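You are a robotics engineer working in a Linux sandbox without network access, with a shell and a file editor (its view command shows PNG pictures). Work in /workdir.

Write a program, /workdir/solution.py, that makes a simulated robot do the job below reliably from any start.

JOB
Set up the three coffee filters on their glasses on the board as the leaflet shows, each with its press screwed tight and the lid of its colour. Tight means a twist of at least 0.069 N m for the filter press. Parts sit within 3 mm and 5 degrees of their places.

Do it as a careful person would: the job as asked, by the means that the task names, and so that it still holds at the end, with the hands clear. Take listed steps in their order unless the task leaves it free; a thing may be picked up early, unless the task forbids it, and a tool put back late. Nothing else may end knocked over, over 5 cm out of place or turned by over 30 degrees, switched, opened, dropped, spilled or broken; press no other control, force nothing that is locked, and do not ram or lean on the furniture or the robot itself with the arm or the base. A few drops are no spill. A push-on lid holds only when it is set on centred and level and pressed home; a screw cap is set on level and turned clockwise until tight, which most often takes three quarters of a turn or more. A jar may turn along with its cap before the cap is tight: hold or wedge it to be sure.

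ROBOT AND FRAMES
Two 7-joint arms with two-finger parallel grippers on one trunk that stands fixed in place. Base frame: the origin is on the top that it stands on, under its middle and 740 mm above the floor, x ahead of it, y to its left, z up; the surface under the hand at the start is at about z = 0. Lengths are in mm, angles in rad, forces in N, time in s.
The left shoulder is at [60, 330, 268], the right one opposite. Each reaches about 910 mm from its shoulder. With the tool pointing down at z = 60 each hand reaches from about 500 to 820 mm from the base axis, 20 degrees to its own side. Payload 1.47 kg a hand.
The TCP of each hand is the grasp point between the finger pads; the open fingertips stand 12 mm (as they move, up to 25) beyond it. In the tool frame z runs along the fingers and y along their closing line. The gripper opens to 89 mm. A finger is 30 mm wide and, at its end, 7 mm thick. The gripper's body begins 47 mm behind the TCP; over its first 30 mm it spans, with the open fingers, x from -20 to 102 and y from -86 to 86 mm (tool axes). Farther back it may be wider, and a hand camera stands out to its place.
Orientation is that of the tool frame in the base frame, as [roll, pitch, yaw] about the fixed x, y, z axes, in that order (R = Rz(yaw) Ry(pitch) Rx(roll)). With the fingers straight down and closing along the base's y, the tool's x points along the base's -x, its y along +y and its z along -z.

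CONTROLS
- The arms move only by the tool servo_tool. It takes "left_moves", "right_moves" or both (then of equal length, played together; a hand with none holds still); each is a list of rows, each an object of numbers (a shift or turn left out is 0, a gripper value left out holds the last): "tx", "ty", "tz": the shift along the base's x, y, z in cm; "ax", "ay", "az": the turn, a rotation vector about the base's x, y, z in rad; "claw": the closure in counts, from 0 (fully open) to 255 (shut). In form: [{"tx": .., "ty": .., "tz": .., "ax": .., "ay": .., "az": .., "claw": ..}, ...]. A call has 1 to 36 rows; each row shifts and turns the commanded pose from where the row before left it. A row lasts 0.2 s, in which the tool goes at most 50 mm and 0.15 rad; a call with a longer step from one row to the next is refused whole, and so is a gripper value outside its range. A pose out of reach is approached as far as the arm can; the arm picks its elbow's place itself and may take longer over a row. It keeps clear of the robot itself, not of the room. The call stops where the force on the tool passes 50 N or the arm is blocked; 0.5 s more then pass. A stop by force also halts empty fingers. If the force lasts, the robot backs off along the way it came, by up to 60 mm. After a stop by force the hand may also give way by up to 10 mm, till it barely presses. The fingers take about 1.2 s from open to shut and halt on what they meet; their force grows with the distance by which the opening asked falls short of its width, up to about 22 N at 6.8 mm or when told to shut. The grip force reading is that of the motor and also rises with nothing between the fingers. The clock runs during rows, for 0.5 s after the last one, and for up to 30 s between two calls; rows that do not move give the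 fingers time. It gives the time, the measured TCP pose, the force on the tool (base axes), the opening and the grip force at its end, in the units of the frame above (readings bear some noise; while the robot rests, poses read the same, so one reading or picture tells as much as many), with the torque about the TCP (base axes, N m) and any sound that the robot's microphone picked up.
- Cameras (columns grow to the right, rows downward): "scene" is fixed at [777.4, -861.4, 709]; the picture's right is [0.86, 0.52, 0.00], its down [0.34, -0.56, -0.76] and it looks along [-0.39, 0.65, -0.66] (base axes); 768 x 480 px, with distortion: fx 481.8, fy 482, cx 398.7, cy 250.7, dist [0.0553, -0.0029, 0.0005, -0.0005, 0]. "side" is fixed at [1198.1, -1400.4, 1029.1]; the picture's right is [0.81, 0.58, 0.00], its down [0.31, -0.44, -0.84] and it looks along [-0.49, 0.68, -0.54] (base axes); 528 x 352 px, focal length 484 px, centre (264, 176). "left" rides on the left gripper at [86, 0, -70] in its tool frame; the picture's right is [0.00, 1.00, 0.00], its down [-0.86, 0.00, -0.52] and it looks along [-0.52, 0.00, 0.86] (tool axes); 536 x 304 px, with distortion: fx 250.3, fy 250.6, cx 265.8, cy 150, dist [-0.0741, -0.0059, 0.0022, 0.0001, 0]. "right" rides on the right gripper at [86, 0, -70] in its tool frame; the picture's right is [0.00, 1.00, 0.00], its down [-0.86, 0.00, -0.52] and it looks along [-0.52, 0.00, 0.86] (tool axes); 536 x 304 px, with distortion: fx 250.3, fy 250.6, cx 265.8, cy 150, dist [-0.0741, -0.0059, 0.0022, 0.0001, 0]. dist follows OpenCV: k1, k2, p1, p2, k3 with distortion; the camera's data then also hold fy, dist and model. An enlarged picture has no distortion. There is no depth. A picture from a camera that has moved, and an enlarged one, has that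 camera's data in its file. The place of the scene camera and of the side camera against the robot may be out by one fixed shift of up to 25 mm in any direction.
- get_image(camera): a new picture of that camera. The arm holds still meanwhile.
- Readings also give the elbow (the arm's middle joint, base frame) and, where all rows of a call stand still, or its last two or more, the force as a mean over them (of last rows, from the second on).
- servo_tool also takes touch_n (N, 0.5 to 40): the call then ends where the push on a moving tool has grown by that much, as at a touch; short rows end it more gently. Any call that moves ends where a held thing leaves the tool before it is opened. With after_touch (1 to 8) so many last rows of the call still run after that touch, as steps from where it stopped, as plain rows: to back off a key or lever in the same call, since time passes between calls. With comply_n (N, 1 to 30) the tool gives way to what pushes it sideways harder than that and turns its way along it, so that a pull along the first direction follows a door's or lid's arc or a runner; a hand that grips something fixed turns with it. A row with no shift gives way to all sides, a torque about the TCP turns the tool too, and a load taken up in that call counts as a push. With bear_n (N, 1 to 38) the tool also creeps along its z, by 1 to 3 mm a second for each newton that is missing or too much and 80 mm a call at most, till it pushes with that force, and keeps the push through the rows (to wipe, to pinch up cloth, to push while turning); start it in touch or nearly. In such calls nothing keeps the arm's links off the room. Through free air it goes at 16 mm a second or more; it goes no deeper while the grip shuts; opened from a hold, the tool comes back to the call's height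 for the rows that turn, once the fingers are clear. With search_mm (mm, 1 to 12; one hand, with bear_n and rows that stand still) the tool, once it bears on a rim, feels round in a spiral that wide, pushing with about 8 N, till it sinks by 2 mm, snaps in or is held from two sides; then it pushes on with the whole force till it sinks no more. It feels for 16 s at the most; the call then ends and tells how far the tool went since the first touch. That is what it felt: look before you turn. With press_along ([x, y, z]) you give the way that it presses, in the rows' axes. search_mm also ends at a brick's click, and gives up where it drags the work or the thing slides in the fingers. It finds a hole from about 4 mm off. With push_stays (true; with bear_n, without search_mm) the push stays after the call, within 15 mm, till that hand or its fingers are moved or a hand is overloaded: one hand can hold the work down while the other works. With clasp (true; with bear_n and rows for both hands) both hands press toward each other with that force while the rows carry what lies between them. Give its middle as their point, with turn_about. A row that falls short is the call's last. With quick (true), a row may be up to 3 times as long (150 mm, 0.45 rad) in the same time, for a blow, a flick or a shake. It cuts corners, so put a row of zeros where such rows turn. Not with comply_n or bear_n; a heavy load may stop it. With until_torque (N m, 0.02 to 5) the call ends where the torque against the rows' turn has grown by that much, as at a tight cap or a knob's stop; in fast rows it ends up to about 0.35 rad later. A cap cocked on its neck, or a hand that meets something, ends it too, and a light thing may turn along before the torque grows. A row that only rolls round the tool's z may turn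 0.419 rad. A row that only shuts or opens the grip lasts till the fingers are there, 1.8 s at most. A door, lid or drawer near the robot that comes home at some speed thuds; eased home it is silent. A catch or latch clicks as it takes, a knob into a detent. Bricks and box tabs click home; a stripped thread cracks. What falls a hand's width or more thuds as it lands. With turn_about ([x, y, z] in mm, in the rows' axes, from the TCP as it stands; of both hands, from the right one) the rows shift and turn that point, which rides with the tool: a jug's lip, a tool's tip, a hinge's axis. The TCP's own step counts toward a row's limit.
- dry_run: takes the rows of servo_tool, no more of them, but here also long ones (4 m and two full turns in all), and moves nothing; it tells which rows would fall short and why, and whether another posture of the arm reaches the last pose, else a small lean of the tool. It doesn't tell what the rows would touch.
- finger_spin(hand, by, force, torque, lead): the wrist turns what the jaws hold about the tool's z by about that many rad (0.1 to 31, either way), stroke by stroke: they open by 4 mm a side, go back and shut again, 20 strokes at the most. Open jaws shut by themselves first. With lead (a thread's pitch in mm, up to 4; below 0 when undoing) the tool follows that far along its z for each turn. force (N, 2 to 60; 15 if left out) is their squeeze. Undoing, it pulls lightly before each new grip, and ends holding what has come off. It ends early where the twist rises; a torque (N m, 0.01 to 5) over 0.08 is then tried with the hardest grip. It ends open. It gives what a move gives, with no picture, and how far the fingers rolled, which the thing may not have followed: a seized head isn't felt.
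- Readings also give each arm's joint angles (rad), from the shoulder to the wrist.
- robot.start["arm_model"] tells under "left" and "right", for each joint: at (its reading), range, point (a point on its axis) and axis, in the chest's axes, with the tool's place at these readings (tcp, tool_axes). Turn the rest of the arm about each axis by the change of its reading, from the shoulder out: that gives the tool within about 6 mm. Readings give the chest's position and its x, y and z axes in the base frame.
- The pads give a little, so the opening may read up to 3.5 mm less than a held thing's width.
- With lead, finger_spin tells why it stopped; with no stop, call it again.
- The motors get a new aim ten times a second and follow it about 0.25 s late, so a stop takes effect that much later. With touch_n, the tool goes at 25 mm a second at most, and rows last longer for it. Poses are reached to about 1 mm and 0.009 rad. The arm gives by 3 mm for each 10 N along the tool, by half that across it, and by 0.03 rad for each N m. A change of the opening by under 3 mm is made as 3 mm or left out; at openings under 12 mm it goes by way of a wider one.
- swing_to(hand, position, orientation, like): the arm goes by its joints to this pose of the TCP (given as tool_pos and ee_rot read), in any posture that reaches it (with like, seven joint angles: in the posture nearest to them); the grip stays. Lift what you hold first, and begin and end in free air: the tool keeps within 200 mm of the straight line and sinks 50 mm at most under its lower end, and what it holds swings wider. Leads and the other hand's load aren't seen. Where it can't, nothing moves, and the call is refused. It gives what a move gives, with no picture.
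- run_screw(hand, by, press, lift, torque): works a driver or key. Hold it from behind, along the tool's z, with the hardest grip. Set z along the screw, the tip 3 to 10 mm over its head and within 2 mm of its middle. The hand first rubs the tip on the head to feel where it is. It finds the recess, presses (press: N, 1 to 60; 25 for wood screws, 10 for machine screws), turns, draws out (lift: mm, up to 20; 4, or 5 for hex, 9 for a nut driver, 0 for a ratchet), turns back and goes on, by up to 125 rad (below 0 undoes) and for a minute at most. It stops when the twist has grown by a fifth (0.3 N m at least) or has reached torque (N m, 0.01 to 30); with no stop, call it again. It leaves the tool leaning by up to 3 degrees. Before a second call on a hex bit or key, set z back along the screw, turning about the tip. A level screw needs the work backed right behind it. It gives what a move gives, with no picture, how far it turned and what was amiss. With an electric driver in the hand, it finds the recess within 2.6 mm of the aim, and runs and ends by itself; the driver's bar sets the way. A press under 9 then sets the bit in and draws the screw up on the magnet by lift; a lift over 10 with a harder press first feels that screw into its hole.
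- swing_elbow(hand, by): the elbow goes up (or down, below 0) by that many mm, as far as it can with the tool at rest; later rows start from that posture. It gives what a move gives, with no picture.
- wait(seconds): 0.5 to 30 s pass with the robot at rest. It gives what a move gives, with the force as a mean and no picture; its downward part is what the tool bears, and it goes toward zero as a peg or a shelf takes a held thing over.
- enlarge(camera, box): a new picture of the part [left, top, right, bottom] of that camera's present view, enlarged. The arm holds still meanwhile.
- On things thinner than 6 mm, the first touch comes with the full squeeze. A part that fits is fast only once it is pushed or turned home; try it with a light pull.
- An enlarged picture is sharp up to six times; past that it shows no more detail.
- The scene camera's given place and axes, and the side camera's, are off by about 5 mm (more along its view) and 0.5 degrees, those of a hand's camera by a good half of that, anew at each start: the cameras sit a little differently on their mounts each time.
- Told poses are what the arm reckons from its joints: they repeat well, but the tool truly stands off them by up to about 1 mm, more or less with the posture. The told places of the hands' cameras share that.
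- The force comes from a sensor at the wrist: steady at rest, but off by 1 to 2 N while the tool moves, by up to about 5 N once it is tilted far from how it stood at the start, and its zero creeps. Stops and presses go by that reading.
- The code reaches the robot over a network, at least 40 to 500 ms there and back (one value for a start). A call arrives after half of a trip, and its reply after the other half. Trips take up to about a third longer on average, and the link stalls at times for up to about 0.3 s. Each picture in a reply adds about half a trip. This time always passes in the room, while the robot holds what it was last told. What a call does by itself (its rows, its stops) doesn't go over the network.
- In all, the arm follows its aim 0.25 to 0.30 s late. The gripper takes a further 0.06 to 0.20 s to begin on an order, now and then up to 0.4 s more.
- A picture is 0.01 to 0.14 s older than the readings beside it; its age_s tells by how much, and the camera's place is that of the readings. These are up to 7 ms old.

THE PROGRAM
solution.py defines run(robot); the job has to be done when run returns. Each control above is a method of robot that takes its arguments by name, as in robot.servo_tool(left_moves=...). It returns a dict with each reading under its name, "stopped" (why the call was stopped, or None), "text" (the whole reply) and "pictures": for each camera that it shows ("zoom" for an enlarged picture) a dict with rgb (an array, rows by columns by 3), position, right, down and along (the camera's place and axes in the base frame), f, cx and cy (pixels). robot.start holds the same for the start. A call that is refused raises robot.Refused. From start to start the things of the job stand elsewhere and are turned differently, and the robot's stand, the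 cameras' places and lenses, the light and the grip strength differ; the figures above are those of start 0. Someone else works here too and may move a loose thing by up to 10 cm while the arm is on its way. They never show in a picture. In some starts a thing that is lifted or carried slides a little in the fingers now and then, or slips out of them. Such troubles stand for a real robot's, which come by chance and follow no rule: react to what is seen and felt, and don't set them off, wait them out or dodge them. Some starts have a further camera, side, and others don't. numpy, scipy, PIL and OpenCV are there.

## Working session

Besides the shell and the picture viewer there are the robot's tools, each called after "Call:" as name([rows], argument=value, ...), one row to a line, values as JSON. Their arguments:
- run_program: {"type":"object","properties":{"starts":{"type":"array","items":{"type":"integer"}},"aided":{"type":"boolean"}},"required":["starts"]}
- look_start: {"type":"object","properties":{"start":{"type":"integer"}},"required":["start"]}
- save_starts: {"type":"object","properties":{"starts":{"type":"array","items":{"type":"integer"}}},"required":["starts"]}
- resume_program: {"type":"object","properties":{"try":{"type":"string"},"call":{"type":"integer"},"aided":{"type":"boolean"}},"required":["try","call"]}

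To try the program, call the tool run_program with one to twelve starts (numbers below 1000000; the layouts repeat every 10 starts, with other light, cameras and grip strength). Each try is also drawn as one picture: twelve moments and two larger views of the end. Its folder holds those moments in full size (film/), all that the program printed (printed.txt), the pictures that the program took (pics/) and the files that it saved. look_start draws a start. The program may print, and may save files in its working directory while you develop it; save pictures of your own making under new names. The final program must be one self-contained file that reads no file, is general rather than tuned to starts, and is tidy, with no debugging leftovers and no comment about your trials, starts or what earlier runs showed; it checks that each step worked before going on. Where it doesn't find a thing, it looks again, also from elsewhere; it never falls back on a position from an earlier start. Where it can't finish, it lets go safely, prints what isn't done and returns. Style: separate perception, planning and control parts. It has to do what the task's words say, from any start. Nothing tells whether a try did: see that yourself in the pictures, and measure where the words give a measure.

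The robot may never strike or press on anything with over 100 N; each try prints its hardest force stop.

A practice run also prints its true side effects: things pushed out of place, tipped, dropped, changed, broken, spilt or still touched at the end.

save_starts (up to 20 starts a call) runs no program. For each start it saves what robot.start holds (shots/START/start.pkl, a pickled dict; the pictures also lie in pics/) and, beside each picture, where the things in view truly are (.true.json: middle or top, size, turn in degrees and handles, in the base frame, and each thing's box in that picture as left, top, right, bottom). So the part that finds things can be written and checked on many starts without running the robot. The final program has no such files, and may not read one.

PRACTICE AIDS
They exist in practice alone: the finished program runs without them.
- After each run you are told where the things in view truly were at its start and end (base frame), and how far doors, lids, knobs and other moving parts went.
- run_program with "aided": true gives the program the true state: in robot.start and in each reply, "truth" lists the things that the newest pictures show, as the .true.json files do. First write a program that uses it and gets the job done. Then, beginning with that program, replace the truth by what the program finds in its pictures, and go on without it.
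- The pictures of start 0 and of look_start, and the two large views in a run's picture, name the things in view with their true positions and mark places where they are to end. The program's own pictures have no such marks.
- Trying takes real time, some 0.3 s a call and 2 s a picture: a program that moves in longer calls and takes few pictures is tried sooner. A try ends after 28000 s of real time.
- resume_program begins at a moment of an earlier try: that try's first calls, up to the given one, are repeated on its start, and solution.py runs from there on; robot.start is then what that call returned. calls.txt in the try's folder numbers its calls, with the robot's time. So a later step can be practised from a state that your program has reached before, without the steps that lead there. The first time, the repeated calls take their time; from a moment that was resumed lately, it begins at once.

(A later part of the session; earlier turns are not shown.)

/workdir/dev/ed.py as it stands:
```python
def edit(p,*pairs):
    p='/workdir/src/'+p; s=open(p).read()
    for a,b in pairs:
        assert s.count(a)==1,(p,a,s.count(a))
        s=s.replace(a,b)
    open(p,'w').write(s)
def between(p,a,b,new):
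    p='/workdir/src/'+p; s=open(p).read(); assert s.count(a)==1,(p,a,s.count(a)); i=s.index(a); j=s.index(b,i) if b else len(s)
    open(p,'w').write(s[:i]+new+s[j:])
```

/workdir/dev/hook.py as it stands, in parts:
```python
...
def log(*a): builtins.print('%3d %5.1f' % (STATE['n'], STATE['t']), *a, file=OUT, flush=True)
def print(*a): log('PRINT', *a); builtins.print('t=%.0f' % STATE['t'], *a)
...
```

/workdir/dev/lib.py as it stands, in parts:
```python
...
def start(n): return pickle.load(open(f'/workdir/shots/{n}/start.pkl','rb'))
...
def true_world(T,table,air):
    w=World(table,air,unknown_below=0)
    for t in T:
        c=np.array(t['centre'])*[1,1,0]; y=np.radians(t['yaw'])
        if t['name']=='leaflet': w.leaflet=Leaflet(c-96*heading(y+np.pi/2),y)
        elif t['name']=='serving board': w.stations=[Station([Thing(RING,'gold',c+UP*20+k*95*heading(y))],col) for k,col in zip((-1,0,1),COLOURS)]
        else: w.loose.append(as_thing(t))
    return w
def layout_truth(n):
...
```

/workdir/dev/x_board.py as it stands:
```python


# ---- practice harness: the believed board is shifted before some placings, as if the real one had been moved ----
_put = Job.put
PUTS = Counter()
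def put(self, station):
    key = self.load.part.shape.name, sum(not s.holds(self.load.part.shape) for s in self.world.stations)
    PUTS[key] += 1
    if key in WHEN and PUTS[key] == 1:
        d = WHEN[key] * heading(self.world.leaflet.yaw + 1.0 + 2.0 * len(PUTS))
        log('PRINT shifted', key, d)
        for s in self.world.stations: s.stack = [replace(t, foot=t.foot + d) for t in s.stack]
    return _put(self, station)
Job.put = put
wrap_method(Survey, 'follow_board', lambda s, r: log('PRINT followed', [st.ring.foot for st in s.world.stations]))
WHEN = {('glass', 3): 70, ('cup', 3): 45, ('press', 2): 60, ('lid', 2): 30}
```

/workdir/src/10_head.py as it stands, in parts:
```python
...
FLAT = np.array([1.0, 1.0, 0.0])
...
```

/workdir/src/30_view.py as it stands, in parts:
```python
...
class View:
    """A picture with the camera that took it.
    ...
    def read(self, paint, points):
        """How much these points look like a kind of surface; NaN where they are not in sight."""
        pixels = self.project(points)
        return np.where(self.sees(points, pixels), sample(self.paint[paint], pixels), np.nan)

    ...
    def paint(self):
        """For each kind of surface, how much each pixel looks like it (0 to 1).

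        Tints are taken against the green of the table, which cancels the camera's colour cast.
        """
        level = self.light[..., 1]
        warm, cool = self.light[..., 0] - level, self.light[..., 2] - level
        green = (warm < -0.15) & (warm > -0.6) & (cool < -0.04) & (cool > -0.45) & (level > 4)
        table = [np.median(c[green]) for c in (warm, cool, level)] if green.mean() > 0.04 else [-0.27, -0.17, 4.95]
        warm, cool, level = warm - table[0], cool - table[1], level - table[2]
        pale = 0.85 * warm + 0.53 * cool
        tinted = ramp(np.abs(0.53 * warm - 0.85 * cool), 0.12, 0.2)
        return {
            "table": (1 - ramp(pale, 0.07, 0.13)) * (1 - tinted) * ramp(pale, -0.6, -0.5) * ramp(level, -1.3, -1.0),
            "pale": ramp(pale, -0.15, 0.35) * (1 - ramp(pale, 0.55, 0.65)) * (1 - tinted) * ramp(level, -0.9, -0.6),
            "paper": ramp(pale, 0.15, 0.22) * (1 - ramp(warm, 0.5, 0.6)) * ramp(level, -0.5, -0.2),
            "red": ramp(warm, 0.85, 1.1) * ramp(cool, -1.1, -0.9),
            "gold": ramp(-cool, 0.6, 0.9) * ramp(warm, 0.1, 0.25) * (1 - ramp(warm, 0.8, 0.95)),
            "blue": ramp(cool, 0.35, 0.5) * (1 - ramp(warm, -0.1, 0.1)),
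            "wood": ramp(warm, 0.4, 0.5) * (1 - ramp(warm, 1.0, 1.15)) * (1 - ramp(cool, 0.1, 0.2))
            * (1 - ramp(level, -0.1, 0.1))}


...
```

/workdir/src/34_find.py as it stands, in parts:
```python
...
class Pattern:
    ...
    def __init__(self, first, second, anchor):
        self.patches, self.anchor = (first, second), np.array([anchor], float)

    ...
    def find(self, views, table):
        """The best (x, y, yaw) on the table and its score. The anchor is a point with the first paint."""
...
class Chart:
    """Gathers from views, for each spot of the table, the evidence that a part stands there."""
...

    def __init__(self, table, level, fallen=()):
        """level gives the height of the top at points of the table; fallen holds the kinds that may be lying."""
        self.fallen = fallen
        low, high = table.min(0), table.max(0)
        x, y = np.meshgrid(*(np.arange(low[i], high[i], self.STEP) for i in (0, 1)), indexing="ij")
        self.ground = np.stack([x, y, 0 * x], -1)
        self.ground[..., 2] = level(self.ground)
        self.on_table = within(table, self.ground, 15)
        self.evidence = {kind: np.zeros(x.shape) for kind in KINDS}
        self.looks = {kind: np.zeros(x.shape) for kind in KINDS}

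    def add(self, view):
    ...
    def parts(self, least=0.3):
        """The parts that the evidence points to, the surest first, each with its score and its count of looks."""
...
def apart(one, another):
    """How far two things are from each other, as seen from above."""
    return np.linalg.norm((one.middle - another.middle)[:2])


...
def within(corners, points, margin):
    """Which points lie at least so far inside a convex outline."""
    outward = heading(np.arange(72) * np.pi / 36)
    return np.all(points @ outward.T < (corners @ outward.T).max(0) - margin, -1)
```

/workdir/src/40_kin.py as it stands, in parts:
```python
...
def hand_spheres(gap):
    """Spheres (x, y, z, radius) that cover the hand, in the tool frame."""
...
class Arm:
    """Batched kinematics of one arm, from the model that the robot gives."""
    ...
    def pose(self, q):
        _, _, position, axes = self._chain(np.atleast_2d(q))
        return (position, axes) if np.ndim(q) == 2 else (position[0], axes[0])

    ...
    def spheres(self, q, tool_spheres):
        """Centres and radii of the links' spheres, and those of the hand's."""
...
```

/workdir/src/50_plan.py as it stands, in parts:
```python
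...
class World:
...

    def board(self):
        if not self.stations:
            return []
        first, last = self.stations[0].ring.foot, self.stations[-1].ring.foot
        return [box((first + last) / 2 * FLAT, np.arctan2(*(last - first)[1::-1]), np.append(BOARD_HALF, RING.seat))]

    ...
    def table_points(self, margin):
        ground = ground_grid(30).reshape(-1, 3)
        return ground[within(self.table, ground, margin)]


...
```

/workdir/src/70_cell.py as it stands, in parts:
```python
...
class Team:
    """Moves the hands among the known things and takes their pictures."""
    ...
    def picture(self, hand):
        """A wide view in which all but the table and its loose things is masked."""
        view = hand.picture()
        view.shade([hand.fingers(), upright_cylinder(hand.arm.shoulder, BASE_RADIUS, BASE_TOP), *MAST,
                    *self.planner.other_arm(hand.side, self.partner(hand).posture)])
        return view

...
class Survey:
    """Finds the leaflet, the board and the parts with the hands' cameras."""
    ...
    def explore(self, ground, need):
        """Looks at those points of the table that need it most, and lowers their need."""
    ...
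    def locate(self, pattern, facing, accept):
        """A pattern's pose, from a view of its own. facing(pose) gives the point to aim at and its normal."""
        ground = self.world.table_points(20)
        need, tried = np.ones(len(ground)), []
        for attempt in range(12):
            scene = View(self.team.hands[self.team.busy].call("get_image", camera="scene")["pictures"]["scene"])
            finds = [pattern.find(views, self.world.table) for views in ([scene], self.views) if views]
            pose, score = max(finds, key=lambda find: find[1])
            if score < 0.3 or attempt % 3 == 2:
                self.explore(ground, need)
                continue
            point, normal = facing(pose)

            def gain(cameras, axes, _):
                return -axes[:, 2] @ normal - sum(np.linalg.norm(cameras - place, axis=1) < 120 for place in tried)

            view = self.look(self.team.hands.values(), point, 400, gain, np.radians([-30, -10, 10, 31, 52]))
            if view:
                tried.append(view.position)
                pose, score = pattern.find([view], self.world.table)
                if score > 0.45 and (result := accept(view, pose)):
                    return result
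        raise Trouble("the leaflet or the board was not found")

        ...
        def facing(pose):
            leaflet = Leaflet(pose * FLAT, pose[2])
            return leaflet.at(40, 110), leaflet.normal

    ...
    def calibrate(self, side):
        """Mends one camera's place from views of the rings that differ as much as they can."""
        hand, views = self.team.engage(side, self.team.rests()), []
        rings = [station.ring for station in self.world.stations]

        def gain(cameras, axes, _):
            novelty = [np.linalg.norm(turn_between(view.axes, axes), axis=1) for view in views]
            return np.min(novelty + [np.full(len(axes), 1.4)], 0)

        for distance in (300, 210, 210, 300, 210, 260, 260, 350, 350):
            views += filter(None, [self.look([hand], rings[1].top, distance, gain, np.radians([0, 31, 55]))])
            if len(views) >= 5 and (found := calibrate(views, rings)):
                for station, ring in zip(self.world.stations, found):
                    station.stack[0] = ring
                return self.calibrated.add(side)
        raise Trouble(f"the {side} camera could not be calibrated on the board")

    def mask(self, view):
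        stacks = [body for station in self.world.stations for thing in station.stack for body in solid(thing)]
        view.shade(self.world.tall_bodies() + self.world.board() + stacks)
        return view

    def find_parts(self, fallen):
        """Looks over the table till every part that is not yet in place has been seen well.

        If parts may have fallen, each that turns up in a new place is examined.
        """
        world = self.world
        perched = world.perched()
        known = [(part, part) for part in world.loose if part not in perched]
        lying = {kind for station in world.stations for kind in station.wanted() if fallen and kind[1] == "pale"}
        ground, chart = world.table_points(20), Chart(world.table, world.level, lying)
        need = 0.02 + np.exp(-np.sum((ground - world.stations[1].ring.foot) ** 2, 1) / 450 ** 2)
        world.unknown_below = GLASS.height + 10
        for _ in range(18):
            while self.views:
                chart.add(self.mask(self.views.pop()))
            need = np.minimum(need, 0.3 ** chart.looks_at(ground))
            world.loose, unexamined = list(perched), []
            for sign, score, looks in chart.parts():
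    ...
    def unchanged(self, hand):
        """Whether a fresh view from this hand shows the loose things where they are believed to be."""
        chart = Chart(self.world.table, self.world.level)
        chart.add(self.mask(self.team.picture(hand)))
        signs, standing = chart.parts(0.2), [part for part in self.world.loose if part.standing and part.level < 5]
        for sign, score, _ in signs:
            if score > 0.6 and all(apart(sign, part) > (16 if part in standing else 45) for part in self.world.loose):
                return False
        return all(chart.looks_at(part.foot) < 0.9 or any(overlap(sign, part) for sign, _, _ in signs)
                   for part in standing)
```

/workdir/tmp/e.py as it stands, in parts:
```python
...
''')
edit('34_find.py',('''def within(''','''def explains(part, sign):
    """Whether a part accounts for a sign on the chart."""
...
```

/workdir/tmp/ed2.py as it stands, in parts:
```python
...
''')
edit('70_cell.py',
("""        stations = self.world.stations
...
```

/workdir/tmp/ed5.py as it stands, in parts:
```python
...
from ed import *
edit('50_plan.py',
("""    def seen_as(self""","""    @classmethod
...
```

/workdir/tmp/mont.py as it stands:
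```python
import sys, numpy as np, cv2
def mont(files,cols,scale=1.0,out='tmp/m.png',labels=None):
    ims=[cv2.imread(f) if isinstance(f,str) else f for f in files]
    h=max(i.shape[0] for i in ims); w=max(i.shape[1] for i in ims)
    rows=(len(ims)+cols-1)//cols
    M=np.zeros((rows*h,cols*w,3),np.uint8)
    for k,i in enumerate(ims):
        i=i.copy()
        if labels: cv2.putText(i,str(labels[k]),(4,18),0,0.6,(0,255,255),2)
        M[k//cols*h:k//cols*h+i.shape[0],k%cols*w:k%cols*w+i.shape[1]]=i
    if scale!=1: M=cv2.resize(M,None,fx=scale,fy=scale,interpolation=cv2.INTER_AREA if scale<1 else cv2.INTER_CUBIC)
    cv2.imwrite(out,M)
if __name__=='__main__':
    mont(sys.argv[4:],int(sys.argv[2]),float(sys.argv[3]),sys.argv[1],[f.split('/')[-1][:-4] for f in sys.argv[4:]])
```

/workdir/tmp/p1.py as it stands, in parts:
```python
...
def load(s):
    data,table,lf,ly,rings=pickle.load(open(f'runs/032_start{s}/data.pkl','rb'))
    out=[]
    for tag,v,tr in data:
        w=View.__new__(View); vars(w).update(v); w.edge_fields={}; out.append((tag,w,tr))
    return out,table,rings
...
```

```bash
cd /workdir && python3 - <<'EOF'
exec(open('dev/ed.py').read())
edit('30_view.py',('''        green = (warm < -0.15) & (warm > -0.6) & (cool < -0.04) & (cool > -0.45) & (level > 4)
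        table = [np.median(c[green]) for c in (warm, cool, level)] if green.mean() > 0.04 else [-0.27, -0.17, 4.95]
''','''        green = (np.abs(warm + cool + 0.55) < 0.3) & (np.abs(warm - cool + 0.05) < 0.5) & (level > 4)
        table = [np.median(c[green]) for c in (warm, cool, level)] if green.mean() > 0.04 else [-0.27, -0.2, 4.95]
'''))
EOF
cat > tmp/chart0.py <<'EOF'
exec(open('dev/lib.py').read())
ns=sorted(int(os.path.basename(d)) for d in glob.glob('shots/*') if os.path.exists(d+'/start.pkl'))[int(sys.argv[1])::2]
out=[]
for n in ns:
    st=start(n)
    class R: start=st
    team=Team(R); w=team.world; P=team.planner; S=Survey(team)
    tw=true_world(layout_truth(n),w.table,w.open_air); w.leaflet=tw.leaflet; w.stations=tw.stations
    for side,h in team.hands.items():
        v=View(st['pictures'][side]); h.picture=lambda v=v: v
        c=Chart(w.table,w.level); c.add(S.mask(team.picture(h))); signs=c.parts(0.2)
        for t in tw.loose:
            m=[(s,l) for g,s,l in signs if g.kind==t.kind and apart(g,t)<16]
            i=tuple(np.round((t.foot-c.ground[0,0])[:2]/4).astype(int))
            if c.looks[t.kind][i]>0.8: out.append(('true',n,side,str(t),m[0][0]*(m[0][1]+.25)/m[0][1] if m else 0))
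        for g,s,l in signs:
            if s>0.45 and not any(g.kind==t.kind and apart(g,t)<16 for t in tw.loose): out.append(('false',n,side,str(g),s,g.foot,min((apart(g,t),str(t)) for t in tw.loose)))
pickle.dump(out,open(f'tmp/c{sys.argv[1]}.pkl','wb'))
EOF
(python3 tmp/chart0.py 0 & python3 tmp/chart0.py 1; wait); python3 - <<'EOF'
import pickle,numpy as np
o=pickle.load(open('tmp/c0.pkl','rb'))+pickle.load(open('tmp/c1.pkl','rb'))
for k in sorted({r[3] for r in o if r[0]=='true'}):
    s=[r[4] for r in o if r[0]=='true' and r[3]==k]; print(k,len(s),np.percentile(s,[0,2,10,50]).round(2))
print([(r[1],r[2],r[3],round(r[4],2)) for r in o if r[0]=='true' and r[4]<0.62])
for r in o:
    if r[0]=='false': print(r[1:4],round(r[4],2),r[5].round(),round(r[6][0]),r[6][1])
EOF
```

```text
blue cup 32 [0.72 0.74 0.85 1.  ]
blue lid 20 [0.92 0.92 0.92 0.96]
glass 195 [0.   0.   0.67 0.89]
gold cup 7 [0.88 0.88 0.9  0.97]
gold lid 76 [0.68 0.68 0.71 0.83]
press 35 [0.85 0.89 0.94 0.99]
red cup 17 [0.85 0.85 0.86 1.  ]
red lid 44 [0.79 0.81 0.83 0.9 ]
[(2, 'right', 'glass', np.float64(0.59)), (8, 'right', 'glass', 0), (18, 'right', 'glass', 0), (102, 'right', 'glass', np.float64(0.54)), (108, 'right', 'glass', 0), (112, 'right', 'glass', np.float64(0.57)), (133, 'right', 'glass', 0), (153, 'right', 'glass', 0), (153, 'right', 'glass', 0), (155, 'left', 'glass', 0), (5, 'right', 'glass', np.float64(0.59)), (45, 'right', 'glass', np.float64(0.6)), (105, 'right', 'glass', np.float64(0.6)), (118, 'right', 'glass', np.float64(0.57)), (122, 'right', 'glass', np.float64(0.55)), (138, 'right', 'glass', np.float64(0.55)), (148, 'right', 'glass', np.float64(0.51)), (158, 'right', 'glass', 0)]
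(0, 'left', 'red lid') 0.48 [ 646. -400.    0.] 44 red cup
(0, 'left', 'glass') 0.47 [454. -60.   0.] 120 glass
(0, 'right', 'gold cup') 0.61 [ 274. -200.   20.] 143 gold lid
(0, 'right', 'gold cup') 0.55 [ 342. -248.   20.] 186 glass
(0, 'right', 'gold cup') 0.54 [ 414. -308.   20.] 131 press
(0, 'right', 'blue lid') 0.5 [ 582. -244.    0.] 41 blue cup
(2, 'left', 'gold lid') 0.56 [476. -14.  20.] 171 glass
(2, 'left', 'gold cup') 0.54 [388. -14.  20.] 211 press
(4, 'left', 'gold lid') 0.57 [492.  46.  20.] 145 gold lid
(4, 'left', 'gold cup') 0.5 [396.  50.  20.] 180 blue cup
(4, 'right', 'glass') 0.48 [ 672. -174.    0.] 27 glass
(4, 'right', 'press') 0.48 [300. -34.   0.] 60 blue cup
(6, 'left', 'blue lid') 0.54 [232.  50.   0.] 20 blue cup
(6, 'left', 'gold cup') 0.48 [292. 294.  20.] 206 press
(6, 'left', 'press') 0.48 [532. 362.   0.] 48 glass
(8, 'left', 'gold lid') 0.56 [298. 174.  20.] 140 press
(8, 'left', 'gold cup') 0.47 [378. 214.  20.] 215 glass
(8, 'right', 'glass') 0.62 [582. 322.   0.] 18 glass
(10, 'left', 'red lid') 0.53 [ 640. -410.    0.] 48 red cup
(10, 'left', 'blue lid') 0.52 [ 580. -306.    0.] 47 blue cup
(10, 'left', 'gold lid') 0.49 [ 416. -294.   20.] 136 blue cup
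(10, 'right', 'gold cup') 0.58 [ 348. -258.   20.] 196 glass
(10, 'right', 'press') 0.5 [336. -70.   0.] 8 glass
(10, 'right', 'glass') 0.5 [ 592. -330.    0.] 45 red cup
(10, 'right', 'gold lid') 0.46 [ 420. -290.   20.] 132 blue cup
(12, 'left', 'gold cup') 0.57 [382. -16.  20.] 205 press
(12, 'left', 'gold cup') 0.48 [478. -16.  20.] 169 glass
(16, 'left', 'glass') 0.48 [380. 434.   0.] 57 gold lid
(16, 'right', 'blue lid') 0.55 [576. 574.   0.] 17 blue lid
(18, 'left', 'gold cup') 0.54 [468. 254.  20.] 116 glass
(18, 'left', 'gold lid') 0.53 [384. 210.  20.] 211 glass
(18, 'right', 'glass') 0.5 [596. 358.   0.] 35 glass
(43, 'left', 'gold lid') 0.48 [358.  38.  20.] 117 press
(100, 'left', 'gold lid') 0.47 [ 758. -420.    0.] 44 gold cup
(100, 'left', 'press') 0.45 [ 662. -360.    0.] 48 red cup
(100, 'right', 'gold cup') 0.52 [ 406. -308.   20.] 133 press
(100, 'right', 'gold lid') 0.52 [ 262. -164.   20.] 107 gold lid
(100, 'right', 'gold cup') 0.48 [ 334. -260.   20.] 198 glass
(100, 'right', 'red lid') 0.45 [ 654. -372.    0.] 39 red cup
(102, 'left', 'gold cup') 0.55 [386. -12.  20.] 208 press
(102, 'left', 'gold lid') 0.46 [478. -20.  20.] 166 glass
(104, 'left', 'gold lid') 0.46 [396.  36.  20.] 169 blue cup
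(104, 'right', 'press') 0.49 [296. -40.   0.] 53 blue cup
(108, 'left', 'gold cup') 0.54 [290. 178.  20.] 135 press
(108, 'left', 'gold lid') 0.54 [374. 198.  20.] 219 press
(108, 'left', 'glass') 0.46 [558. 322.   0.] 19 glass
(108, 'right', 'glass') 0.52 [598. 350.   0.] 40 glass
(108, 'right', 'glass') 0.48 [ 502. -234.    0.] 224 blue cup
(110, 'left', 'red lid') 0.5 [ 636. -406.    0.] 43 red cup
(110, 'right', 'gold cup') 0.54 [ 336. -250.   20.] 188 glass
(112, 'left', 'gold cup') 0.6 [386. -12.  20.] 208 press
(112, 'left', 'gold cup') 0.51 [474.  -4.  20.] 180 glass
(114, 'left', 'gold lid') 0.45 [388.  26.  20.] 157 blue cup
(117, 'left', 'gold cup') 0.57 [358. 212.  20.] 164 gold lid
(117, 'left', 'gold cup') 0.5 [426. 272.  20.] 128 glass
(117, 'left', 'gold cup') 0.48 [294. 148.  20.] 143 press
(119, 'right', 'blue lid') 0.49 [ 492. -394.    0.] 47 blue cup
(121, 'left', 'gold cup') 0.56 [396.  58.  20.] 224 press
(121, 'left', 'gold lid') 0.53 [504.  22.  20.] 146 red lid
(121, 'left', 'gold cup') 0.51 [316.  62.  20.] 144 press
(123, 'left', 'gold cup') 0.63 [540.  14.  20.] 133 glass
(123, 'left', 'gold cup') 0.58 [448.  26.  20.] 200 blue cup
(123, 'left', 'gold cup') 0.45 [348.  38.  20.] 107 press
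(125, 'left', 'gold lid') 0.48 [496.  -6.  20.] 146 gold lid
(127, 'left', 'gold cup') 0.6 [362. 214.  20.] 163 gold lid
(127, 'left', 'gold lid') 0.5 [454. 262.  20.] 104 glass
(129, 'right', 'press') 0.52 [ 410. -570.    0.] 53 gold cup
(133, 'left', 'blue lid') 0.65 [ 348. -136.    0.] 10 blue cup
(133, 'left', 'gold cup') 0.48 [452.  28.  20.] 202 glass
(133, 'right', 'press') 0.57 [ 608. -104.    0.] 3 glass
(135, 'left', 'gold cup') 0.51 [306. -76.  20.] 127 blue cup
(135, 'left', 'gold cup') 0.48 [474.   0.  20.] 142 gold lid
(135, 'left', 'gold lid') 0.47 [398. -52.  20.] 215 gold lid
(135, 'left', 'press') 0.46 [ 602. -116.    0.] 23 glass
(135, 'left', 'press') 0.45 [ 646. -156.    0.] 70 glass
(137, 'left', 'gold cup') 0.48 [342. 212.  20.] 162 gold lid
(137, 'left', 'gold cup') 0.48 [282. 144.  20.] 131 press
(139, 'left', 'press') 0.49 [490. -98.   0.] 42 glass
(141, 'left', 'gold lid') 0.45 [498.  26.  20.] 153 red lid
(143, 'left', 'gold lid') 0.54 [448.  38.  20.] 205 press
(145, 'left', 'gold cup') 0.56 [398. -22.  20.] 189 gold lid
(145, 'left', 'gold lid') 0.47 [490.  -2.  20.] 142 gold lid
(147, 'left', 'gold cup') 0.53 [356. 216.  20.] 160 gold lid
(147, 'left', 'press') 0.53 [612. 384.   0.] 17 glass
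(147, 'left', 'gold lid') 0.46 [432. 268.  20.] 123 glass
(147, 'right', 'red lid') 0.58 [488. 456.   0.] 16 red lid
(149, 'right', 'glass') 0.47 [486. 172.   0.] 24 glass
(149, 'right', 'gold cup') 0.45 [ 330. -184.   20.] 173 glass
(151, 'left', 'gold cup') 0.46 [492.  36.  20.] 159 gold lid
(151, 'right', 'glass') 0.61 [ 700. -164.    0.] 16 glass
(151, 'right', 'glass') 0.47 [ 828. -168.    0.] 19 glass
(153, 'left', 'gold cup') 0.55 [450.  30.  20.] 204 glass
(153, 'left', 'gold cup') 0.49 [538.  26.  20.] 145 glass
(153, 'right', 'press') 0.55 [610. -98.   0.] 6 glass
(153, 'right', 'press') 0.51 [ 662. -106.    0.] 56 glass
(155, 'left', 'glass') 0.78 [ 616. -112.    0.] 17 glass
(155, 'left', 'glass') 0.65 [720. -84.   0.] 23 glass
(157, 'left', 'glass') 0.52 [326. 322.   0.] 50 gold lid
(157, 'left', 'gold cup') 0.59 [358. 210.  20.] 166 gold lid
(157, 'left', 'gold lid') 0.5 [442. 270.  20.] 113 glass
(159, 'right', 'press') 0.54 [464. -56.   0.] 14 glass
(1, 'left', 'gold cup') 0.52 [404.  48.  20.] 230 blue cup
(3, 'left', 'gold cup') 0.55 [452.  32.  20.] 204 glass
(3, 'left', 'gold lid') 0.47 [552.  12.  20.] 126 glass
(3, 'right', 'glass') 0.64 [728. -56.   0.] 16 glass
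(3, 'right', 'glass') 0.45 [876. -20.   0.] 19 glass
(5, 'left', 'press') 0.45 [ 600. -110.    0.] 19 glass
(7, 'left', 'gold cup') 0.58 [358. 212.  20.] 164 gold lid
(7, 'left', 'glass') 0.48 [346. 328.   0.] 51 gold lid
(7, 'left', 'gold lid') 0.48 [454. 272.  20.] 101 glass
(9, 'right', 'gold lid') 0.5 [ 334. -310.   20.] 129 press
(9, 'right', 'gold lid') 0.45 [ 494. -590.    0.] 37 gold cup
(11, 'left', 'gold lid') 0.52 [490.  36.  20.] 161 gold lid
(11, 'left', 'gold cup') 0.45 [402.  48.  20.] 229 blue cup
(11, 'right', 'glass') 0.5 [ 826. -168.    0.] 17 glass
(13, 'left', 'gold lid') 0.46 [554.   2.  20.] 116 glass
(13, 'right', 'glass') 0.48 [878. -22.   0.] 21 glass
(15, 'left', 'gold cup') 0.57 [398. -28.  20.] 194 gold lid
(15, 'left', 'gold cup') 0.47 [482.  12.  20.] 129 gold lid
(17, 'left', 'gold cup') 0.55 [426. 272.  20.] 128 glass
(45, 'left', 'gold lid') 0.54 [494.  -4.  20.] 144 gold lid
(45, 'left', 'gold cup') 0.52 [382. -24.  20.] 199 gold lid
(101, 'left', 'gold cup') 0.46 [488.  38.  20.] 162 gold lid
(101, 'right', 'press') 0.46 [ 604. -166.    0.] 51 glass
(103, 'left', 'blue lid') 0.69 [ 346. -138.    0.] 8 blue cup
(103, 'left', 'gold cup') 0.62 [358.  42.  20.] 116 press
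(103, 'left', 'gold cup') 0.53 [446.  34.  20.] 204 press
(103, 'left', 'gold lid') 0.53 [554.  10.  20.] 123 glass
(105, 'left', 'gold cup') 0.62 [388. -28.  20.] 199 gold lid
(105, 'left', 'gold cup') 0.48 [480.   8.  20.] 133 gold lid
(107, 'left', 'gold lid') 0.56 [358. 202.  20.] 174 gold lid
(107, 'left', 'gold cup') 0.52 [422. 274.  20.] 131 glass
(109, 'right', 'red lid') 0.53 [ 422. -524.    0.] 16 red cup
(109, 'right', 'press') 0.46 [ 490. -544.    0.] 61 gold cup
(109, 'right', 'blue lid') 0.45 [ 494. -396.    0.] 47 blue cup
(113, 'left', 'gold cup') 0.55 [456.  32.  20.] 201 glass
(113, 'left', 'gold cup') 0.52 [544.  28.  20.] 144 glass
(115, 'left', 'gold cup') 0.57 [392. -22.  20.] 192 gold lid
(118, 'left', 'gold lid') 0.55 [382. 212.  20.] 212 glass
(118, 'left', 'gold cup') 0.51 [466. 256.  20.] 117 glass
(120, 'left', 'blue lid') 0.53 [ 580. -292.    0.] 37 blue cup
(120, 'left', 'red lid') 0.52 [ 644. -396.    0.] 40 red cup
(120, 'right', 'gold cup') 0.68 [ 272. -188.   20.] 132 gold lid
(120, 'right', 'gold lid') 0.58 [ 420. -284.   20.] 131 blue cup
(120, 'right', 'gold lid') 0.52 [ 340. -232.   20.] 170 glass
(122, 'left', 'gold cup') 0.45 [472. -20.  20.] 171 glass
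(124, 'left', 'glass') 0.52 [ 720. -100.    0.] 17 glass
(124, 'left', 'gold cup') 0.49 [476.  52.  20.] 162 gold lid
(126, 'left', 'gold lid') 0.59 [406. 338.  20.] 99 glass
(128, 'left', 'gold cup') 0.63 [296. 178.  20.] 140 press
(128, 'left', 'gold cup') 0.52 [376. 210.  20.] 218 glass
(128, 'left', 'glass') 0.48 [680. 446.   0.] 36 glass
(130, 'left', 'red lid') 0.55 [ 652. -410.    0.] 55 red cup
(130, 'left', 'gold lid') 0.45 [ 420. -290.   20.] 132 blue cup
(130, 'right', 'glass') 0.53 [ 548. -346.    0.] 71 red cup
(130, 'right', 'gold cup') 0.56 [ 336. -250.   20.] 188 glass
(130, 'right', 'gold cup') 0.52 [ 408. -302.   20.] 138 press
(130, 'right', 'blue lid') 0.52 [ 576. -234.    0.] 44 blue cup
(130, 'right', 'gold lid') 0.47 [ 772. -374.    0.] 50 gold cup
(132, 'left', 'glass') 0.55 [ 692. -114.    0.] 19 glass
(132, 'left', 'gold cup') 0.53 [376. -10.  20.] 198 press
(132, 'left', 'gold cup') 0.5 [468.  -6.  20.] 183 glass
(134, 'left', 'gold cup') 0.52 [380.  48.  20.] 169 blue cup
(136, 'left', 'gold lid') 0.58 [404. 342.  20.] 99 glass
(138, 'left', 'gold lid') 0.54 [488. 240.  20.] 107 glass
(138, 'left', 'gold cup') 0.52 [300. 184.  20.] 146 press
(138, 'left', 'gold lid') 0.49 [372. 200.  20.] 218 press
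(140, 'left', 'red lid') 0.48 [ 642. -404.    0.] 44 red cup
(140, 'left', 'glass') 0.48 [ 506. -304.    0.] 56 blue cup
(140, 'left', 'gold cup') 0.47 [ 414. -296.   20.] 138 blue cup
(140, 'right', 'glass') 0.54 [ 562. -344.    0.] 59 red cup
(140, 'right', 'gold cup') 0.61 [ 414. -308.   20.] 131 press
(140, 'right', 'gold cup') 0.54 [ 342. -256.   20.] 194 glass
(142, 'left', 'gold cup') 0.56 [382.  -8.  20.] 204 press
(142, 'left', 'gold lid') 0.53 [474. -16.  20.] 172 glass
(144, 'left', 'glass') 0.68 [ 708. -194.    0.] 17 glass
(144, 'left', 'gold cup') 0.61 [380.  42.  20.] 164 blue cup
(146, 'left', 'gold cup') 0.48 [376. 352.  20.] 112 gold lid
(148, 'left', 'glass') 0.51 [554. 312.   0.] 17 glass
(148, 'left', 'gold lid') 0.56 [474. 244.  20.] 116 glass
(148, 'left', 'gold cup') 0.5 [378. 224.  20.] 210 glass
(150, 'left', 'red lid') 0.51 [ 642. -408.    0.] 47 red cup
(150, 'right', 'gold cup') 0.55 [ 342. -248.   20.] 186 glass
(150, 'right', 'gold cup') 0.49 [ 410. -308.   20.] 132 press
(152, 'left', 'gold cup') 0.46 [476. -14.  20.] 171 glass
(154, 'left', 'glass') 0.74 [ 614. -184.    0.] 17 glass
(156, 'left', 'gold lid') 0.55 [404. 336.  20.] 102 glass
(158, 'left', 'gold lid') 0.58 [380. 202.  20.] 218 glass
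(158, 'left', 'gold lid') 0.47 [484. 242.  20.] 109 glass
(158, 'right', 'blue lid') 0.49 [608. 490.   0.] 21 blue lid
```

```bash
cd /workdir && python3 - <<'EOF'
import glob,re,numpy as np
mx=[]
for f in sorted(glob.glob('runs/0[34]*/out.txt')):
    s=open(f).read(); m=re.search(r'calib .*\[array\(\[(.*?)\]\), array\(\[(.*?)\]\), array\(\[(.*?)\]\)\]',s)
    if not m: continue
    R=np.array([[float(x) for x in g.replace(' ','').split(',')] for g in m.groups()])
    v=[(float(c),float(l)) for n,x,y,c,l in re.findall(r'(gold \w+) (-?\d+),(-?\d+) ([\d.]+)/([\d.]+)',s) if np.linalg.norm(R-[int(x),int(y)],axis=1).min()<35]
    if v: mx.append((f[5:16],len(v),max(v)))
print(mx)
EOF
```

```text
[('033_start6/', 1, (0.42, 1.0)), ('034_start20', 8, (0.54, 0.8)), ('034_start6/', 2, (0.5, 1.0)), ('035_start32', 15, (0.55, 1.0)), ('035_start33', 11, (0.48, 2.0)), ('035_start35', 2, (0.43, 9.7)), ('035_start37', 2, (0.42, 1.0)), ('037_start41', 7, (0.49, 1.0)), ('041_start45', 4, (0.57, 0.8)), ('041_start46', 40, (0.69, 1.0))]
```

```bash
cd /workdir && python3 - <<'EOF'
exec(open('dev/ed.py').read())
edit('34_find.py',('''    def __init__(self, table, level, fallen=()):
        """level gives the height of the top at points of the table; fallen holds the kinds that may be lying."""
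''','''    def __init__(self, table, level, rings, fallen=()):
        """level gives the height of the top at points of the table; fallen holds the kinds that may be lying.

        The insides of the rings are left out.
        """
'''),('''        self.on_table = within(table, self.ground, 15)
''','''        self.on_table = within(table, self.ground, 15)
        for ring in rings:
            self.on_table &= np.linalg.norm((self.ground - ring.foot) * FLAT, axis=-1) > 22
'''))
edit('70_cell.py',('''ground, chart = world.table_points(20), Chart(world.table, world.level, lying)''','''ground, chart = world.table_points(20), Chart(world.table, world.level, world.rings(), lying)'''),
('''chart = Chart(self.world.table, self.world.level)''','''chart = Chart(self.world.table, self.world.level, self.world.rings())'''),
('''        rings = [station.ring for station in self.world.stations]

        def gain''','''        rings = self.world.rings()

        def gain'''),
('''        need, tried = np.ones(len(ground)), []
        for attempt in range(12):''','''        need, tried, refuted = np.ones(len(ground)), [], []
        for attempt in range(15):'''),
('''            pose, score = max(finds, key=lambda find: find[1])
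            if score < 0.3 or attempt % 3 == 2:
                self.explore(ground, need)
                continue
            point, normal = facing(pose)
''','''            scores = [score * 0.8 ** sum(np.linalg.norm(pose - old) < 50 for old in refuted) for pose, score in finds]
            if max(scores) < 0.3 or attempt % 3 == 2:
                self.explore(ground, need)
                continue
            refuted.append(finds[np.argmax(scores)][0])
            point, normal = facing(refuted[-1])
'''))
edit('70_cell.py',('need, tried, refuted = np.ones(len(ground)), [], []','need, tried, guesses = np.ones(len(ground)), [], []'),('for old in refuted)','for old in guesses)'),('''            refuted.append(finds[np.argmax(scores)][0])
            point, normal = facing(refuted[-1])
''','''            guesses.append(finds[np.argmax(scores)][0])
            point, normal = facing(guesses[-1])
'''))
edit('50_plan.py',('''    def board(self):
        if not self.stations:''','''    def rings(self):
        return [station.ring for station in self.stations]

    def board(self):
        if not self.stations:'''))
EOF
sed -i 's/Chart(w.table,w.level)/Chart(w.table,w.level,w.rings())/' tmp/chart0.py
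(python3 tmp/first.py 0 > tmp/f0.txt & python3 tmp/first.py 1 > tmp/f1.txt; wait); cat tmp/f0.txt tmp/f1.txt | awk '$4>50 || $7<0.5 || $11>50 || $13<0.45'; cat tmp/f0.txt tmp/f1.txt | awk '{k=$1%10; if($16>mx[k])mx[k]=$16; if(!(k in mn)||$16<mn[k])mn[k]=$16} END{for(k in mx)printf "%d:%d-%d ",k,mn[k],mx[k]}'; awk 'length>120{print FILENAME": "FNR": "length}' src/*.py; ./build.sh dev/x_board.py
```

```text
 12 leaf err   21 -0.04 s 0.40 | board err   13 s 0.74 | behind 394 air   89 anchor in  211 parts in  191 views 63
129 leaf err   20 -0.01 s 0.54 | board err   14 s 0.33 | behind 280 air   61 anchor in  212 parts in  231 views 61
151 leaf err   16 -0.05 s 0.45 | board err   21 s 0.63 | behind 273 air  228 anchor in  228 parts in  216 views 64
159 leaf err   28 -0.04 s 0.40 | board err  128 s 0.22 | behind 283 air   18 anchor in  222 parts in  221 views 80
 19 leaf err   12 -0.01 s 0.74 | board err  135 s 0.27 | behind 283 air  -22 anchor in  222 parts in  241 views 71
150 leaf err  746  2.92 s 0.40 | board err   16 s 0.75 | behind 402 air  186 anchor in  252 parts in  235 views 25
0:375-424 1:260-284 2:377-402 3:191-231 4:300-337 5:280-303 6:326-354 7:336-438 8:282-317 9:273-283 2498 solution.py
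```

```bash
cd /workdir && cat > tmp/wall.py <<'EOF'
exec(open('dev/lib.py').read())
st=start(45); LOG,_=pickle.load(open('runs/041_start45/log.pkl','rb'))
arm=Arm(st['arm_model']['right'],np.array([0,0,268.])); a=np.array(LOG[12][3]['right_joint angles']); b=np.array(LOG[13][2]['like'])
L=true_world(layout_truth(45),None,None).leaflet
for s in (0,0.15,0.3,0.45,0.6):
    q=(a+s*(b-a))[None]; (lc,lr),(hc,hr)=arm.spheres(q,hand_spheres(88.9)); print(s,arm.pose(q[0])[0],'hand behind %.0f'%((hc[0]-L.foot)@L.back+hr).max())
print(LOG[13][3]['text'][-400:])
for i in (3,4,5,9,10,11,12):
    q=np.array(LOG[i][3]['right_joint angles'])[None]; (lc,lr),(hc,hr)=arm.spheres(q,hand_spheres(88.9)); print(i,'hand %.0f links %.0f'%(((hc[0]-L.foot)@L.back+hr).max(),((lc[0]-L.foot)@L.back+lr).max()))
EOF
python3 tmp/wall.py
```

```text
0 [ 171.56 -459.56  530.83] hand behind 329
0.15 [ 152.32 -477.66  530.15] hand behind 348
0.3 [ 131.09 -493.69  528.95] hand behind 364
0.45 [ 108.08 -507.42  527.22] hand behind 376
0.6 [  83.54 -518.68  524.95] hand behind 384
t_joint angles: [-0.74, -0.913, -0.349, 1.855, 0.157, 1.962, 0.356]
right_elbow: [-101.0, -207.1, 486.0]
chest position: [-0.0, -0.0, 267.8]
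chest axes: [[1.0, -0.0001, 0.0], [0.0001, 1.0, 0.0], [0.0, 0.0, 1.0]]
stops so far: 1, the hardest at 62 N
stopped (right hand): the force on the tool passed its limit at 62 N (the readings are from after the stop); the commanded pose is now the measured one
3 hand -69 links 286
4 hand 27 links 274
5 hand 237 links 227
9 hand -28 links 322
10 hand -39 links 319
11 hand 135 links 177
12 hand 329 links 313
```

Call:
run_program(starts=[46], aided=true)

```text
start 46: the program crashed; ended at 3874 s after 4309 calls; force stops 0; side effects: none; picture: runs/046_start46/film.png
truly, at the start (base frame, mm): serving board middle [292.0, 297.0, 14.0], turned -150.0 degrees; small glass middle [492.0, 388.0, 38.0], turned -141.0 degrees; red filter cup middle [112.0, 27.0, 27.0], turned -134.0 degrees; red filter lid middle [355.0, 525.0, 21.0], turned -145.0 degrees; small glass middle [617.0, 372.0, 38.0], turned -156.0 degrees; gold filter cup middle [121.0, -113.0, 27.0], turned -146.0 degrees; gold filter lid middle [436.0, 447.0, 21.0], turned -116.0 degrees; small glass middle [650.0, 497.0, 38.0], turned -163.0 degrees; blue filter cup middle [214.0, 59.0, 27.0], turned -154.0 degrees; blue filter lid middle [582.0, 590.0, 21.0], turned -150.0 degrees; filter press middle [136.0, 160.0, 23.0], turned -151.0 degrees; filter press middle [22.0, 160.0, 23.0], turned -143.0 degrees; filter press middle [79.0, -49.0, 23.0], turned -125.0 degrees; leaflet middle [436.0, 61.0, 133.0], turned -135.0 degrees
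truly, at the end (base frame, mm): serving board middle [292.0, 297.0, 14.0], turned -150.0 degrees; small glass middle [292.0, 297.0, 58.0], turned -49.0 degrees; red filter cup middle [375.0, 343.0, 116.0], turned -150.0 degrees; red filter lid middle [410.0, 580.0, 45.0], turned -31.0 degrees; small glass middle [375.0, 343.0, 58.0], turned -134.0 degrees; gold filter cup middle [292.0, 297.0, 116.0], turned 63.0 degrees; gold filter lid middle [411.0, 580.0, 21.0], turned -68.0 degrees; small glass middle [210.0, 249.0, 58.0], turned -113.0 degrees; blue filter cup middle [211.0, 250.0, 116.0], turned 37.0 degrees; blue filter lid middle [582.0, 590.0, 21.0], turned -150.0 degrees; filter press middle [375.0, 343.0, 134.0], turned 165.0 degrees; filter press middle [292.0, 297.0, 134.0], turned 37.0 degrees; filter press middle [211.0, 250.0, 134.0], turned -171.0 degrees
^^^^^^^^^^^^^^^^^^^^^^^^^^^^^^^^^^^^^^^^^^^^^^^^^^^^^^^^^^^^^^^^^^
  File "solution.py", line 2410, in log
    def log(*a): builtins.print('%3d %5.1f' % (STATE['n'], STATE['t']), *a, file=OUT, flush=True)
                 ~~~~~~~~~~~~~~^^^^^^^^^^^^^^^^^^^^^^^^^^^^^^^^^^^^^^^^^^^^^^^^^^^^^^^^^^^^^^^^^^
    return array2string(a, max_line_width, precision, suppress_small, ' ', "")
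    return _array2string(a, options, separator, prefix)
    return f(self, *args, **kwargs)
    format_function = _get_format_function(data, **options)
    return formatdict['float']()
           ~~~~~~~~~~~~~~~~~~~^^
    'float': lambda: FloatingFormat(
                     ~~~~~~~~~~~~~~^
        data, precision, floatmode, suppress, sign, legacy=legacy),
        ^^^^^^^^^^^^^^^^^^^^^^^^^^^^^^^^^^^^^^^^^^^^^^^^^^^^^^^^^^
    self.fillFormat(data)
    ~~~~~~~~~~~~~~~^^^^^^
    max_val = np.max(abs_non_zero)
    return _wrapreduction(a, np.maximum, 'max', axis, None, out,
                          keepdims=keepdims, initial=initial, where=where)
RecursionError: maximum recursion depth exceeded
```

```bash
cd /workdir && f=runs/046_start46/out.txt; grep -E "PRINT|took|>> (follow|set_down|relocate)|IDENT" $f | cut -c1-170 | head -70; grep -n "REFUSED" $f | head -3 | cut -c1-700; grep -c REFUSED $f
```

```text
 57  87.1 PRINT Setback: things on the table have moved
 88 141.3 IDENT ['pale glass', 'pale press'] [666.  438.   37.5] 0 -> glass lean 0 brg 0 at [661.9 436.8  37.5] m 0.44 ev 31 err [-0.1 -0.2 -0.5] tilt 0
106 169.4 took glass left tilt 15 merit 20
106 169.4 PRINT shifted ('glass', 3) [56. 42.  0.]
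110 173.5 PRINT Setback: the gold ring is not where it was
111 178.1 >> set_down cpu 34
134 214.3 >> follow_board cpu 35
146 233.5 PRINT followed [array([374.8, 344.1,  20. ]), array([291.8, 296.9,  20. ]), array([209.1, 250.1,  20. ])]
156 243.9 IDENT ['pale glass'] [374.8 344.1  42. ] None -> None
156 243.9 IDENT ['pale glass'] [291.8 296.9  42. ] None -> None
156 243.9 IDENT ['pale glass'] [209.1 250.1  42. ] None -> None
171 288.9 IDENT ['pale glass', 'pale press'] [478.  254.   37.5] 0 -> None
179 309.4 IDENT ['pale glass', 'pale press'] [670. 338.  23.] 0 -> None
196 350.0 IDENT ['pale glass', 'pale press'] [330.  670.   37.5] 0 -> glass lean 0 brg 0 at [319.8 669.4  37.5] m 0.48 ev 34 err [-0.2 -0.6 -0.5] tilt 0
212 379.1 took glass left tilt 30 merit 18
237 413.0 took glass left tilt 0 merit 22
260 448.6 took glass left tilt -15 merit 18
282 481.4 took red cup left tilt -15 merit 19
282 481.4 PRINT shifted ('cup', 3) [42.1 15.9  0. ]
286 486.7 PRINT Setback: the glass is not where it was
287 491.1 >> set_down cpu 94
308 518.5 >> follow_board cpu 95
312 523.7 PRINT followed [array([374.4, 343.5,  20. ]), array([293.5, 296.1,  20. ]), array([210.5, 249.3,  20. ])]
322 533.8 IDENT ['red cup'] [374.1 342.9 109. ] None -> None
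322 533.8 IDENT ['red cup'] [293.7 295.6 109. ] None -> None
322 533.8 IDENT ['red cup'] [211.3 249.1 109. ] None -> None
373 655.0 IDENT ['red cup', 'red lid'] [622. 362.  27.] 0 -> red cup lean 0 brg 0 at [620.9 369.7  27. ] m 0.70 ev 76 err [ 0.9 -0.3  0. ] tilt 0
391 682.9 took red cup left tilt 0 merit 22
417 720.8 took gold cup left tilt 0 merit 20
443 760.0 took blue cup left tilt 15 merit 19
466 797.0 took press left tilt -15 merit 18
534 913.6 took press left tilt -30 merit 17
534 913.6 PRINT shifted ('press', 2) [-29.1  52.5   0. ]
539 918.6 PRINT Setback: the gold cup is not where it was
540 922.8 >> set_down cpu 153
561 953.0 >> follow_board cpu 154
579 976.8 PRINT followed [array([374.4, 343.2,  20. ]), array([293.1, 297.1,  20. ]), array([211.1, 249.7,  20. ])]
589 985.8 IDENT ['pale press'] [374.5 343.3 157. ] None -> None
589 985.8 IDENT ['pale press'] [293.5 295.4 157. ] None -> None
589 985.8 IDENT ['pale press'] [211.5 249.2 157. ] None -> None
595 1019.6 IDENT ['pale glass', 'pale press'] [594. 402.  23.] 0 -> press lean 0 brg 0 at [590.3 399.6  23. ] m 0.50 ev 16 err [-0.7 -0.4  0. ] tilt 0
616 1060.8 took press left tilt 0 merit 21
684 1178.2 took press left tilt 0 merit 8
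753 1292.7 took red lid left tilt 0 merit 21
778 1323.6 took gold lid left tilt 0 merit 21
778 1323.6 PRINT shifted ('lid', 2) [-6.6 29.3  0. ]
783 1328.5 PRINT Setback: the gold cup is not where it was
784 1332.9 >> set_down cpu 208
805 1362.2 >> follow_board cpu 208
873 1458.0 PRINT followed [array([367.8, 372.5,  20. ]), array([286.4, 326.4,  20. ]), array([204.4, 279. ,  20. ])]
873 1458.0 IDENT ['gold lid'] [368.  370.8 192. ] None -> None
873 1458.0 IDENT ['red lid', 'gold lid'] [368.3 371.4 157. ] None -> red lid lean 1 brg -30 at [375.1 341.9 158.1] m 0.63 ev 47 err [ 0.1 -0.1  0.1] tilt 0
873 1458.0 IDENT ['gold lid'] [286.4 325.  157. ] None -> gold lid lean 23 brg 174 at [283.6 296.3 135.4] m 0.42 ev 25 err [-91.4 -45.7 -22.6] tilt 0
873 1458.0 IDENT ['blue cup', 'pale press'] [204.  278.9 109. ] None -> blue cup lean 0 brg -0 at [211.  249.8 117.1] m 0.75 ev 94 err [-0.  -0.2  1.1] tilt 0
880 1499.6 IDENT ['pale glass', 'pale press'] [-18. 330.  23.] 0 -> None
887 1522.3 IDENT ['pale glass', 'pale press'] [490. 258.  23.] 0 -> None
934 1606.3 >> relocate cpu 325
949 1627.2 took red lid left tilt 15 merit 19
949 1627.2 >> set_down cpu 328
963 1646.0 IDENT ['red lid'] [410.  580.   20.5] 0 -> red lid lean 0 brg 131 at [410.2 579.8  46. ] m 0.68 ev 36 err [ 0.2 -0.2  1. ] tilt 0
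963 1646.0 >> relocate cpu 336
975 1679.4 PRINT Setback: the gold lid is not between the fingers as it should be
987 1691.9 >> follow_board cpu 344
1056 1805.1 PRINT followed [array([367.8, 372.5,  20. ]), array([286.4, 326.4,  20. ]), array([204.4, 279. ,  20. ])]
1056 1805.1 IDENT ['gold lid', 'blue cup', 'pale press'] [368.3 371.4 157. ] None -> press lean 168 brg -34 at [369.8 341.6 132.8] m 0.36 ev 20 err [-5.2 -1.4 -1.2] tilt 
1056 1805.1 IDENT ['gold lid', 'blue cup'] [286.4 325.  157. ] None -> gold lid lean 37 brg -163 at [287.9 295.  138.2] m 0.34 ev 23 err [-122.1 -285.    93.2] tilt 0
1056 1805.1 IDENT ['blue cup'] [204.  278.9 109. ] None -> blue cup lean 2 brg -10 at [210.9 248.4 113.8] m 0.64 ev 82 err [-0.1 -1.6 -2.2] tilt 0
1062 1842.1 IDENT ['red cup', 'red lid'] [418.  598.   20.5] 0 -> red lid lean 1 brg 122 at [409.7 580.1  44.7] m 0.72 ev 39 err [-0.3  0.1 -0.3] tilt 0
1062 1842.1 >> relocate cpu 430
1071 1881.5 PRINT Setback: the press is not where it was
1259:1409 2511.1 REFUSED swing_to was refused: it found no way there; nothing moved {'hand': 'left', 'position': [91.48751915506892, 222.0645573975662, 363.7352180283267], 'like': [-1.8135549366815116, -1.4712973910839575, -0.11852098711917933, 2.4100891570262992, 0.08577257643931918, 2.7208136043436237, -2.771881724642987], 'orientation': [-3.1415926535897927, -0.5410520681182422, -1.0471975511965979]} [-1.42, -1.1, -0.2, 2.18, 0.3, 2.47, -2.39]
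1261:1411 2512.5 REFUSED swing_to was refused: it found no way there; nothing moved {'hand': 'left', 'position': [91.48751915506892, 222.0645573975662, 363.7352180283267], 'like': [-1.8135549366815116, -1.4712973910839575, -0.11852098711917933, 2.4100891570262992, 0.08577257643931918, 2.7208136043436237, -2.771881724642987], 'orientation': [-3.1415926535897927, -0.5410520681182422, -1.0471975511965979]} [-1.52, -1.31, -0.18, 2.3, 0.23, 2.57, -2.46]
1262:1412 2512.5 REFUSED swing_to was refused: it found no way there; nothing moved {'hand': 'left', 'position': [83.2944141766634, 245.39396967262263, 381.3175682711119], 'like': [-1.6667774683407557, -1.3901486955419786, -0.14826049355958965, 2.3570445785131495, 0.1588862882196596, 2.647406802171812, -2.6144408623214934], 'orientation': [-3.114953106524588, -0.5264945618632868, -1.085790255981235]} [-1.52, -1.31, -0.18, 2.3, 0.23, 2.57, -2.46]
1934
```

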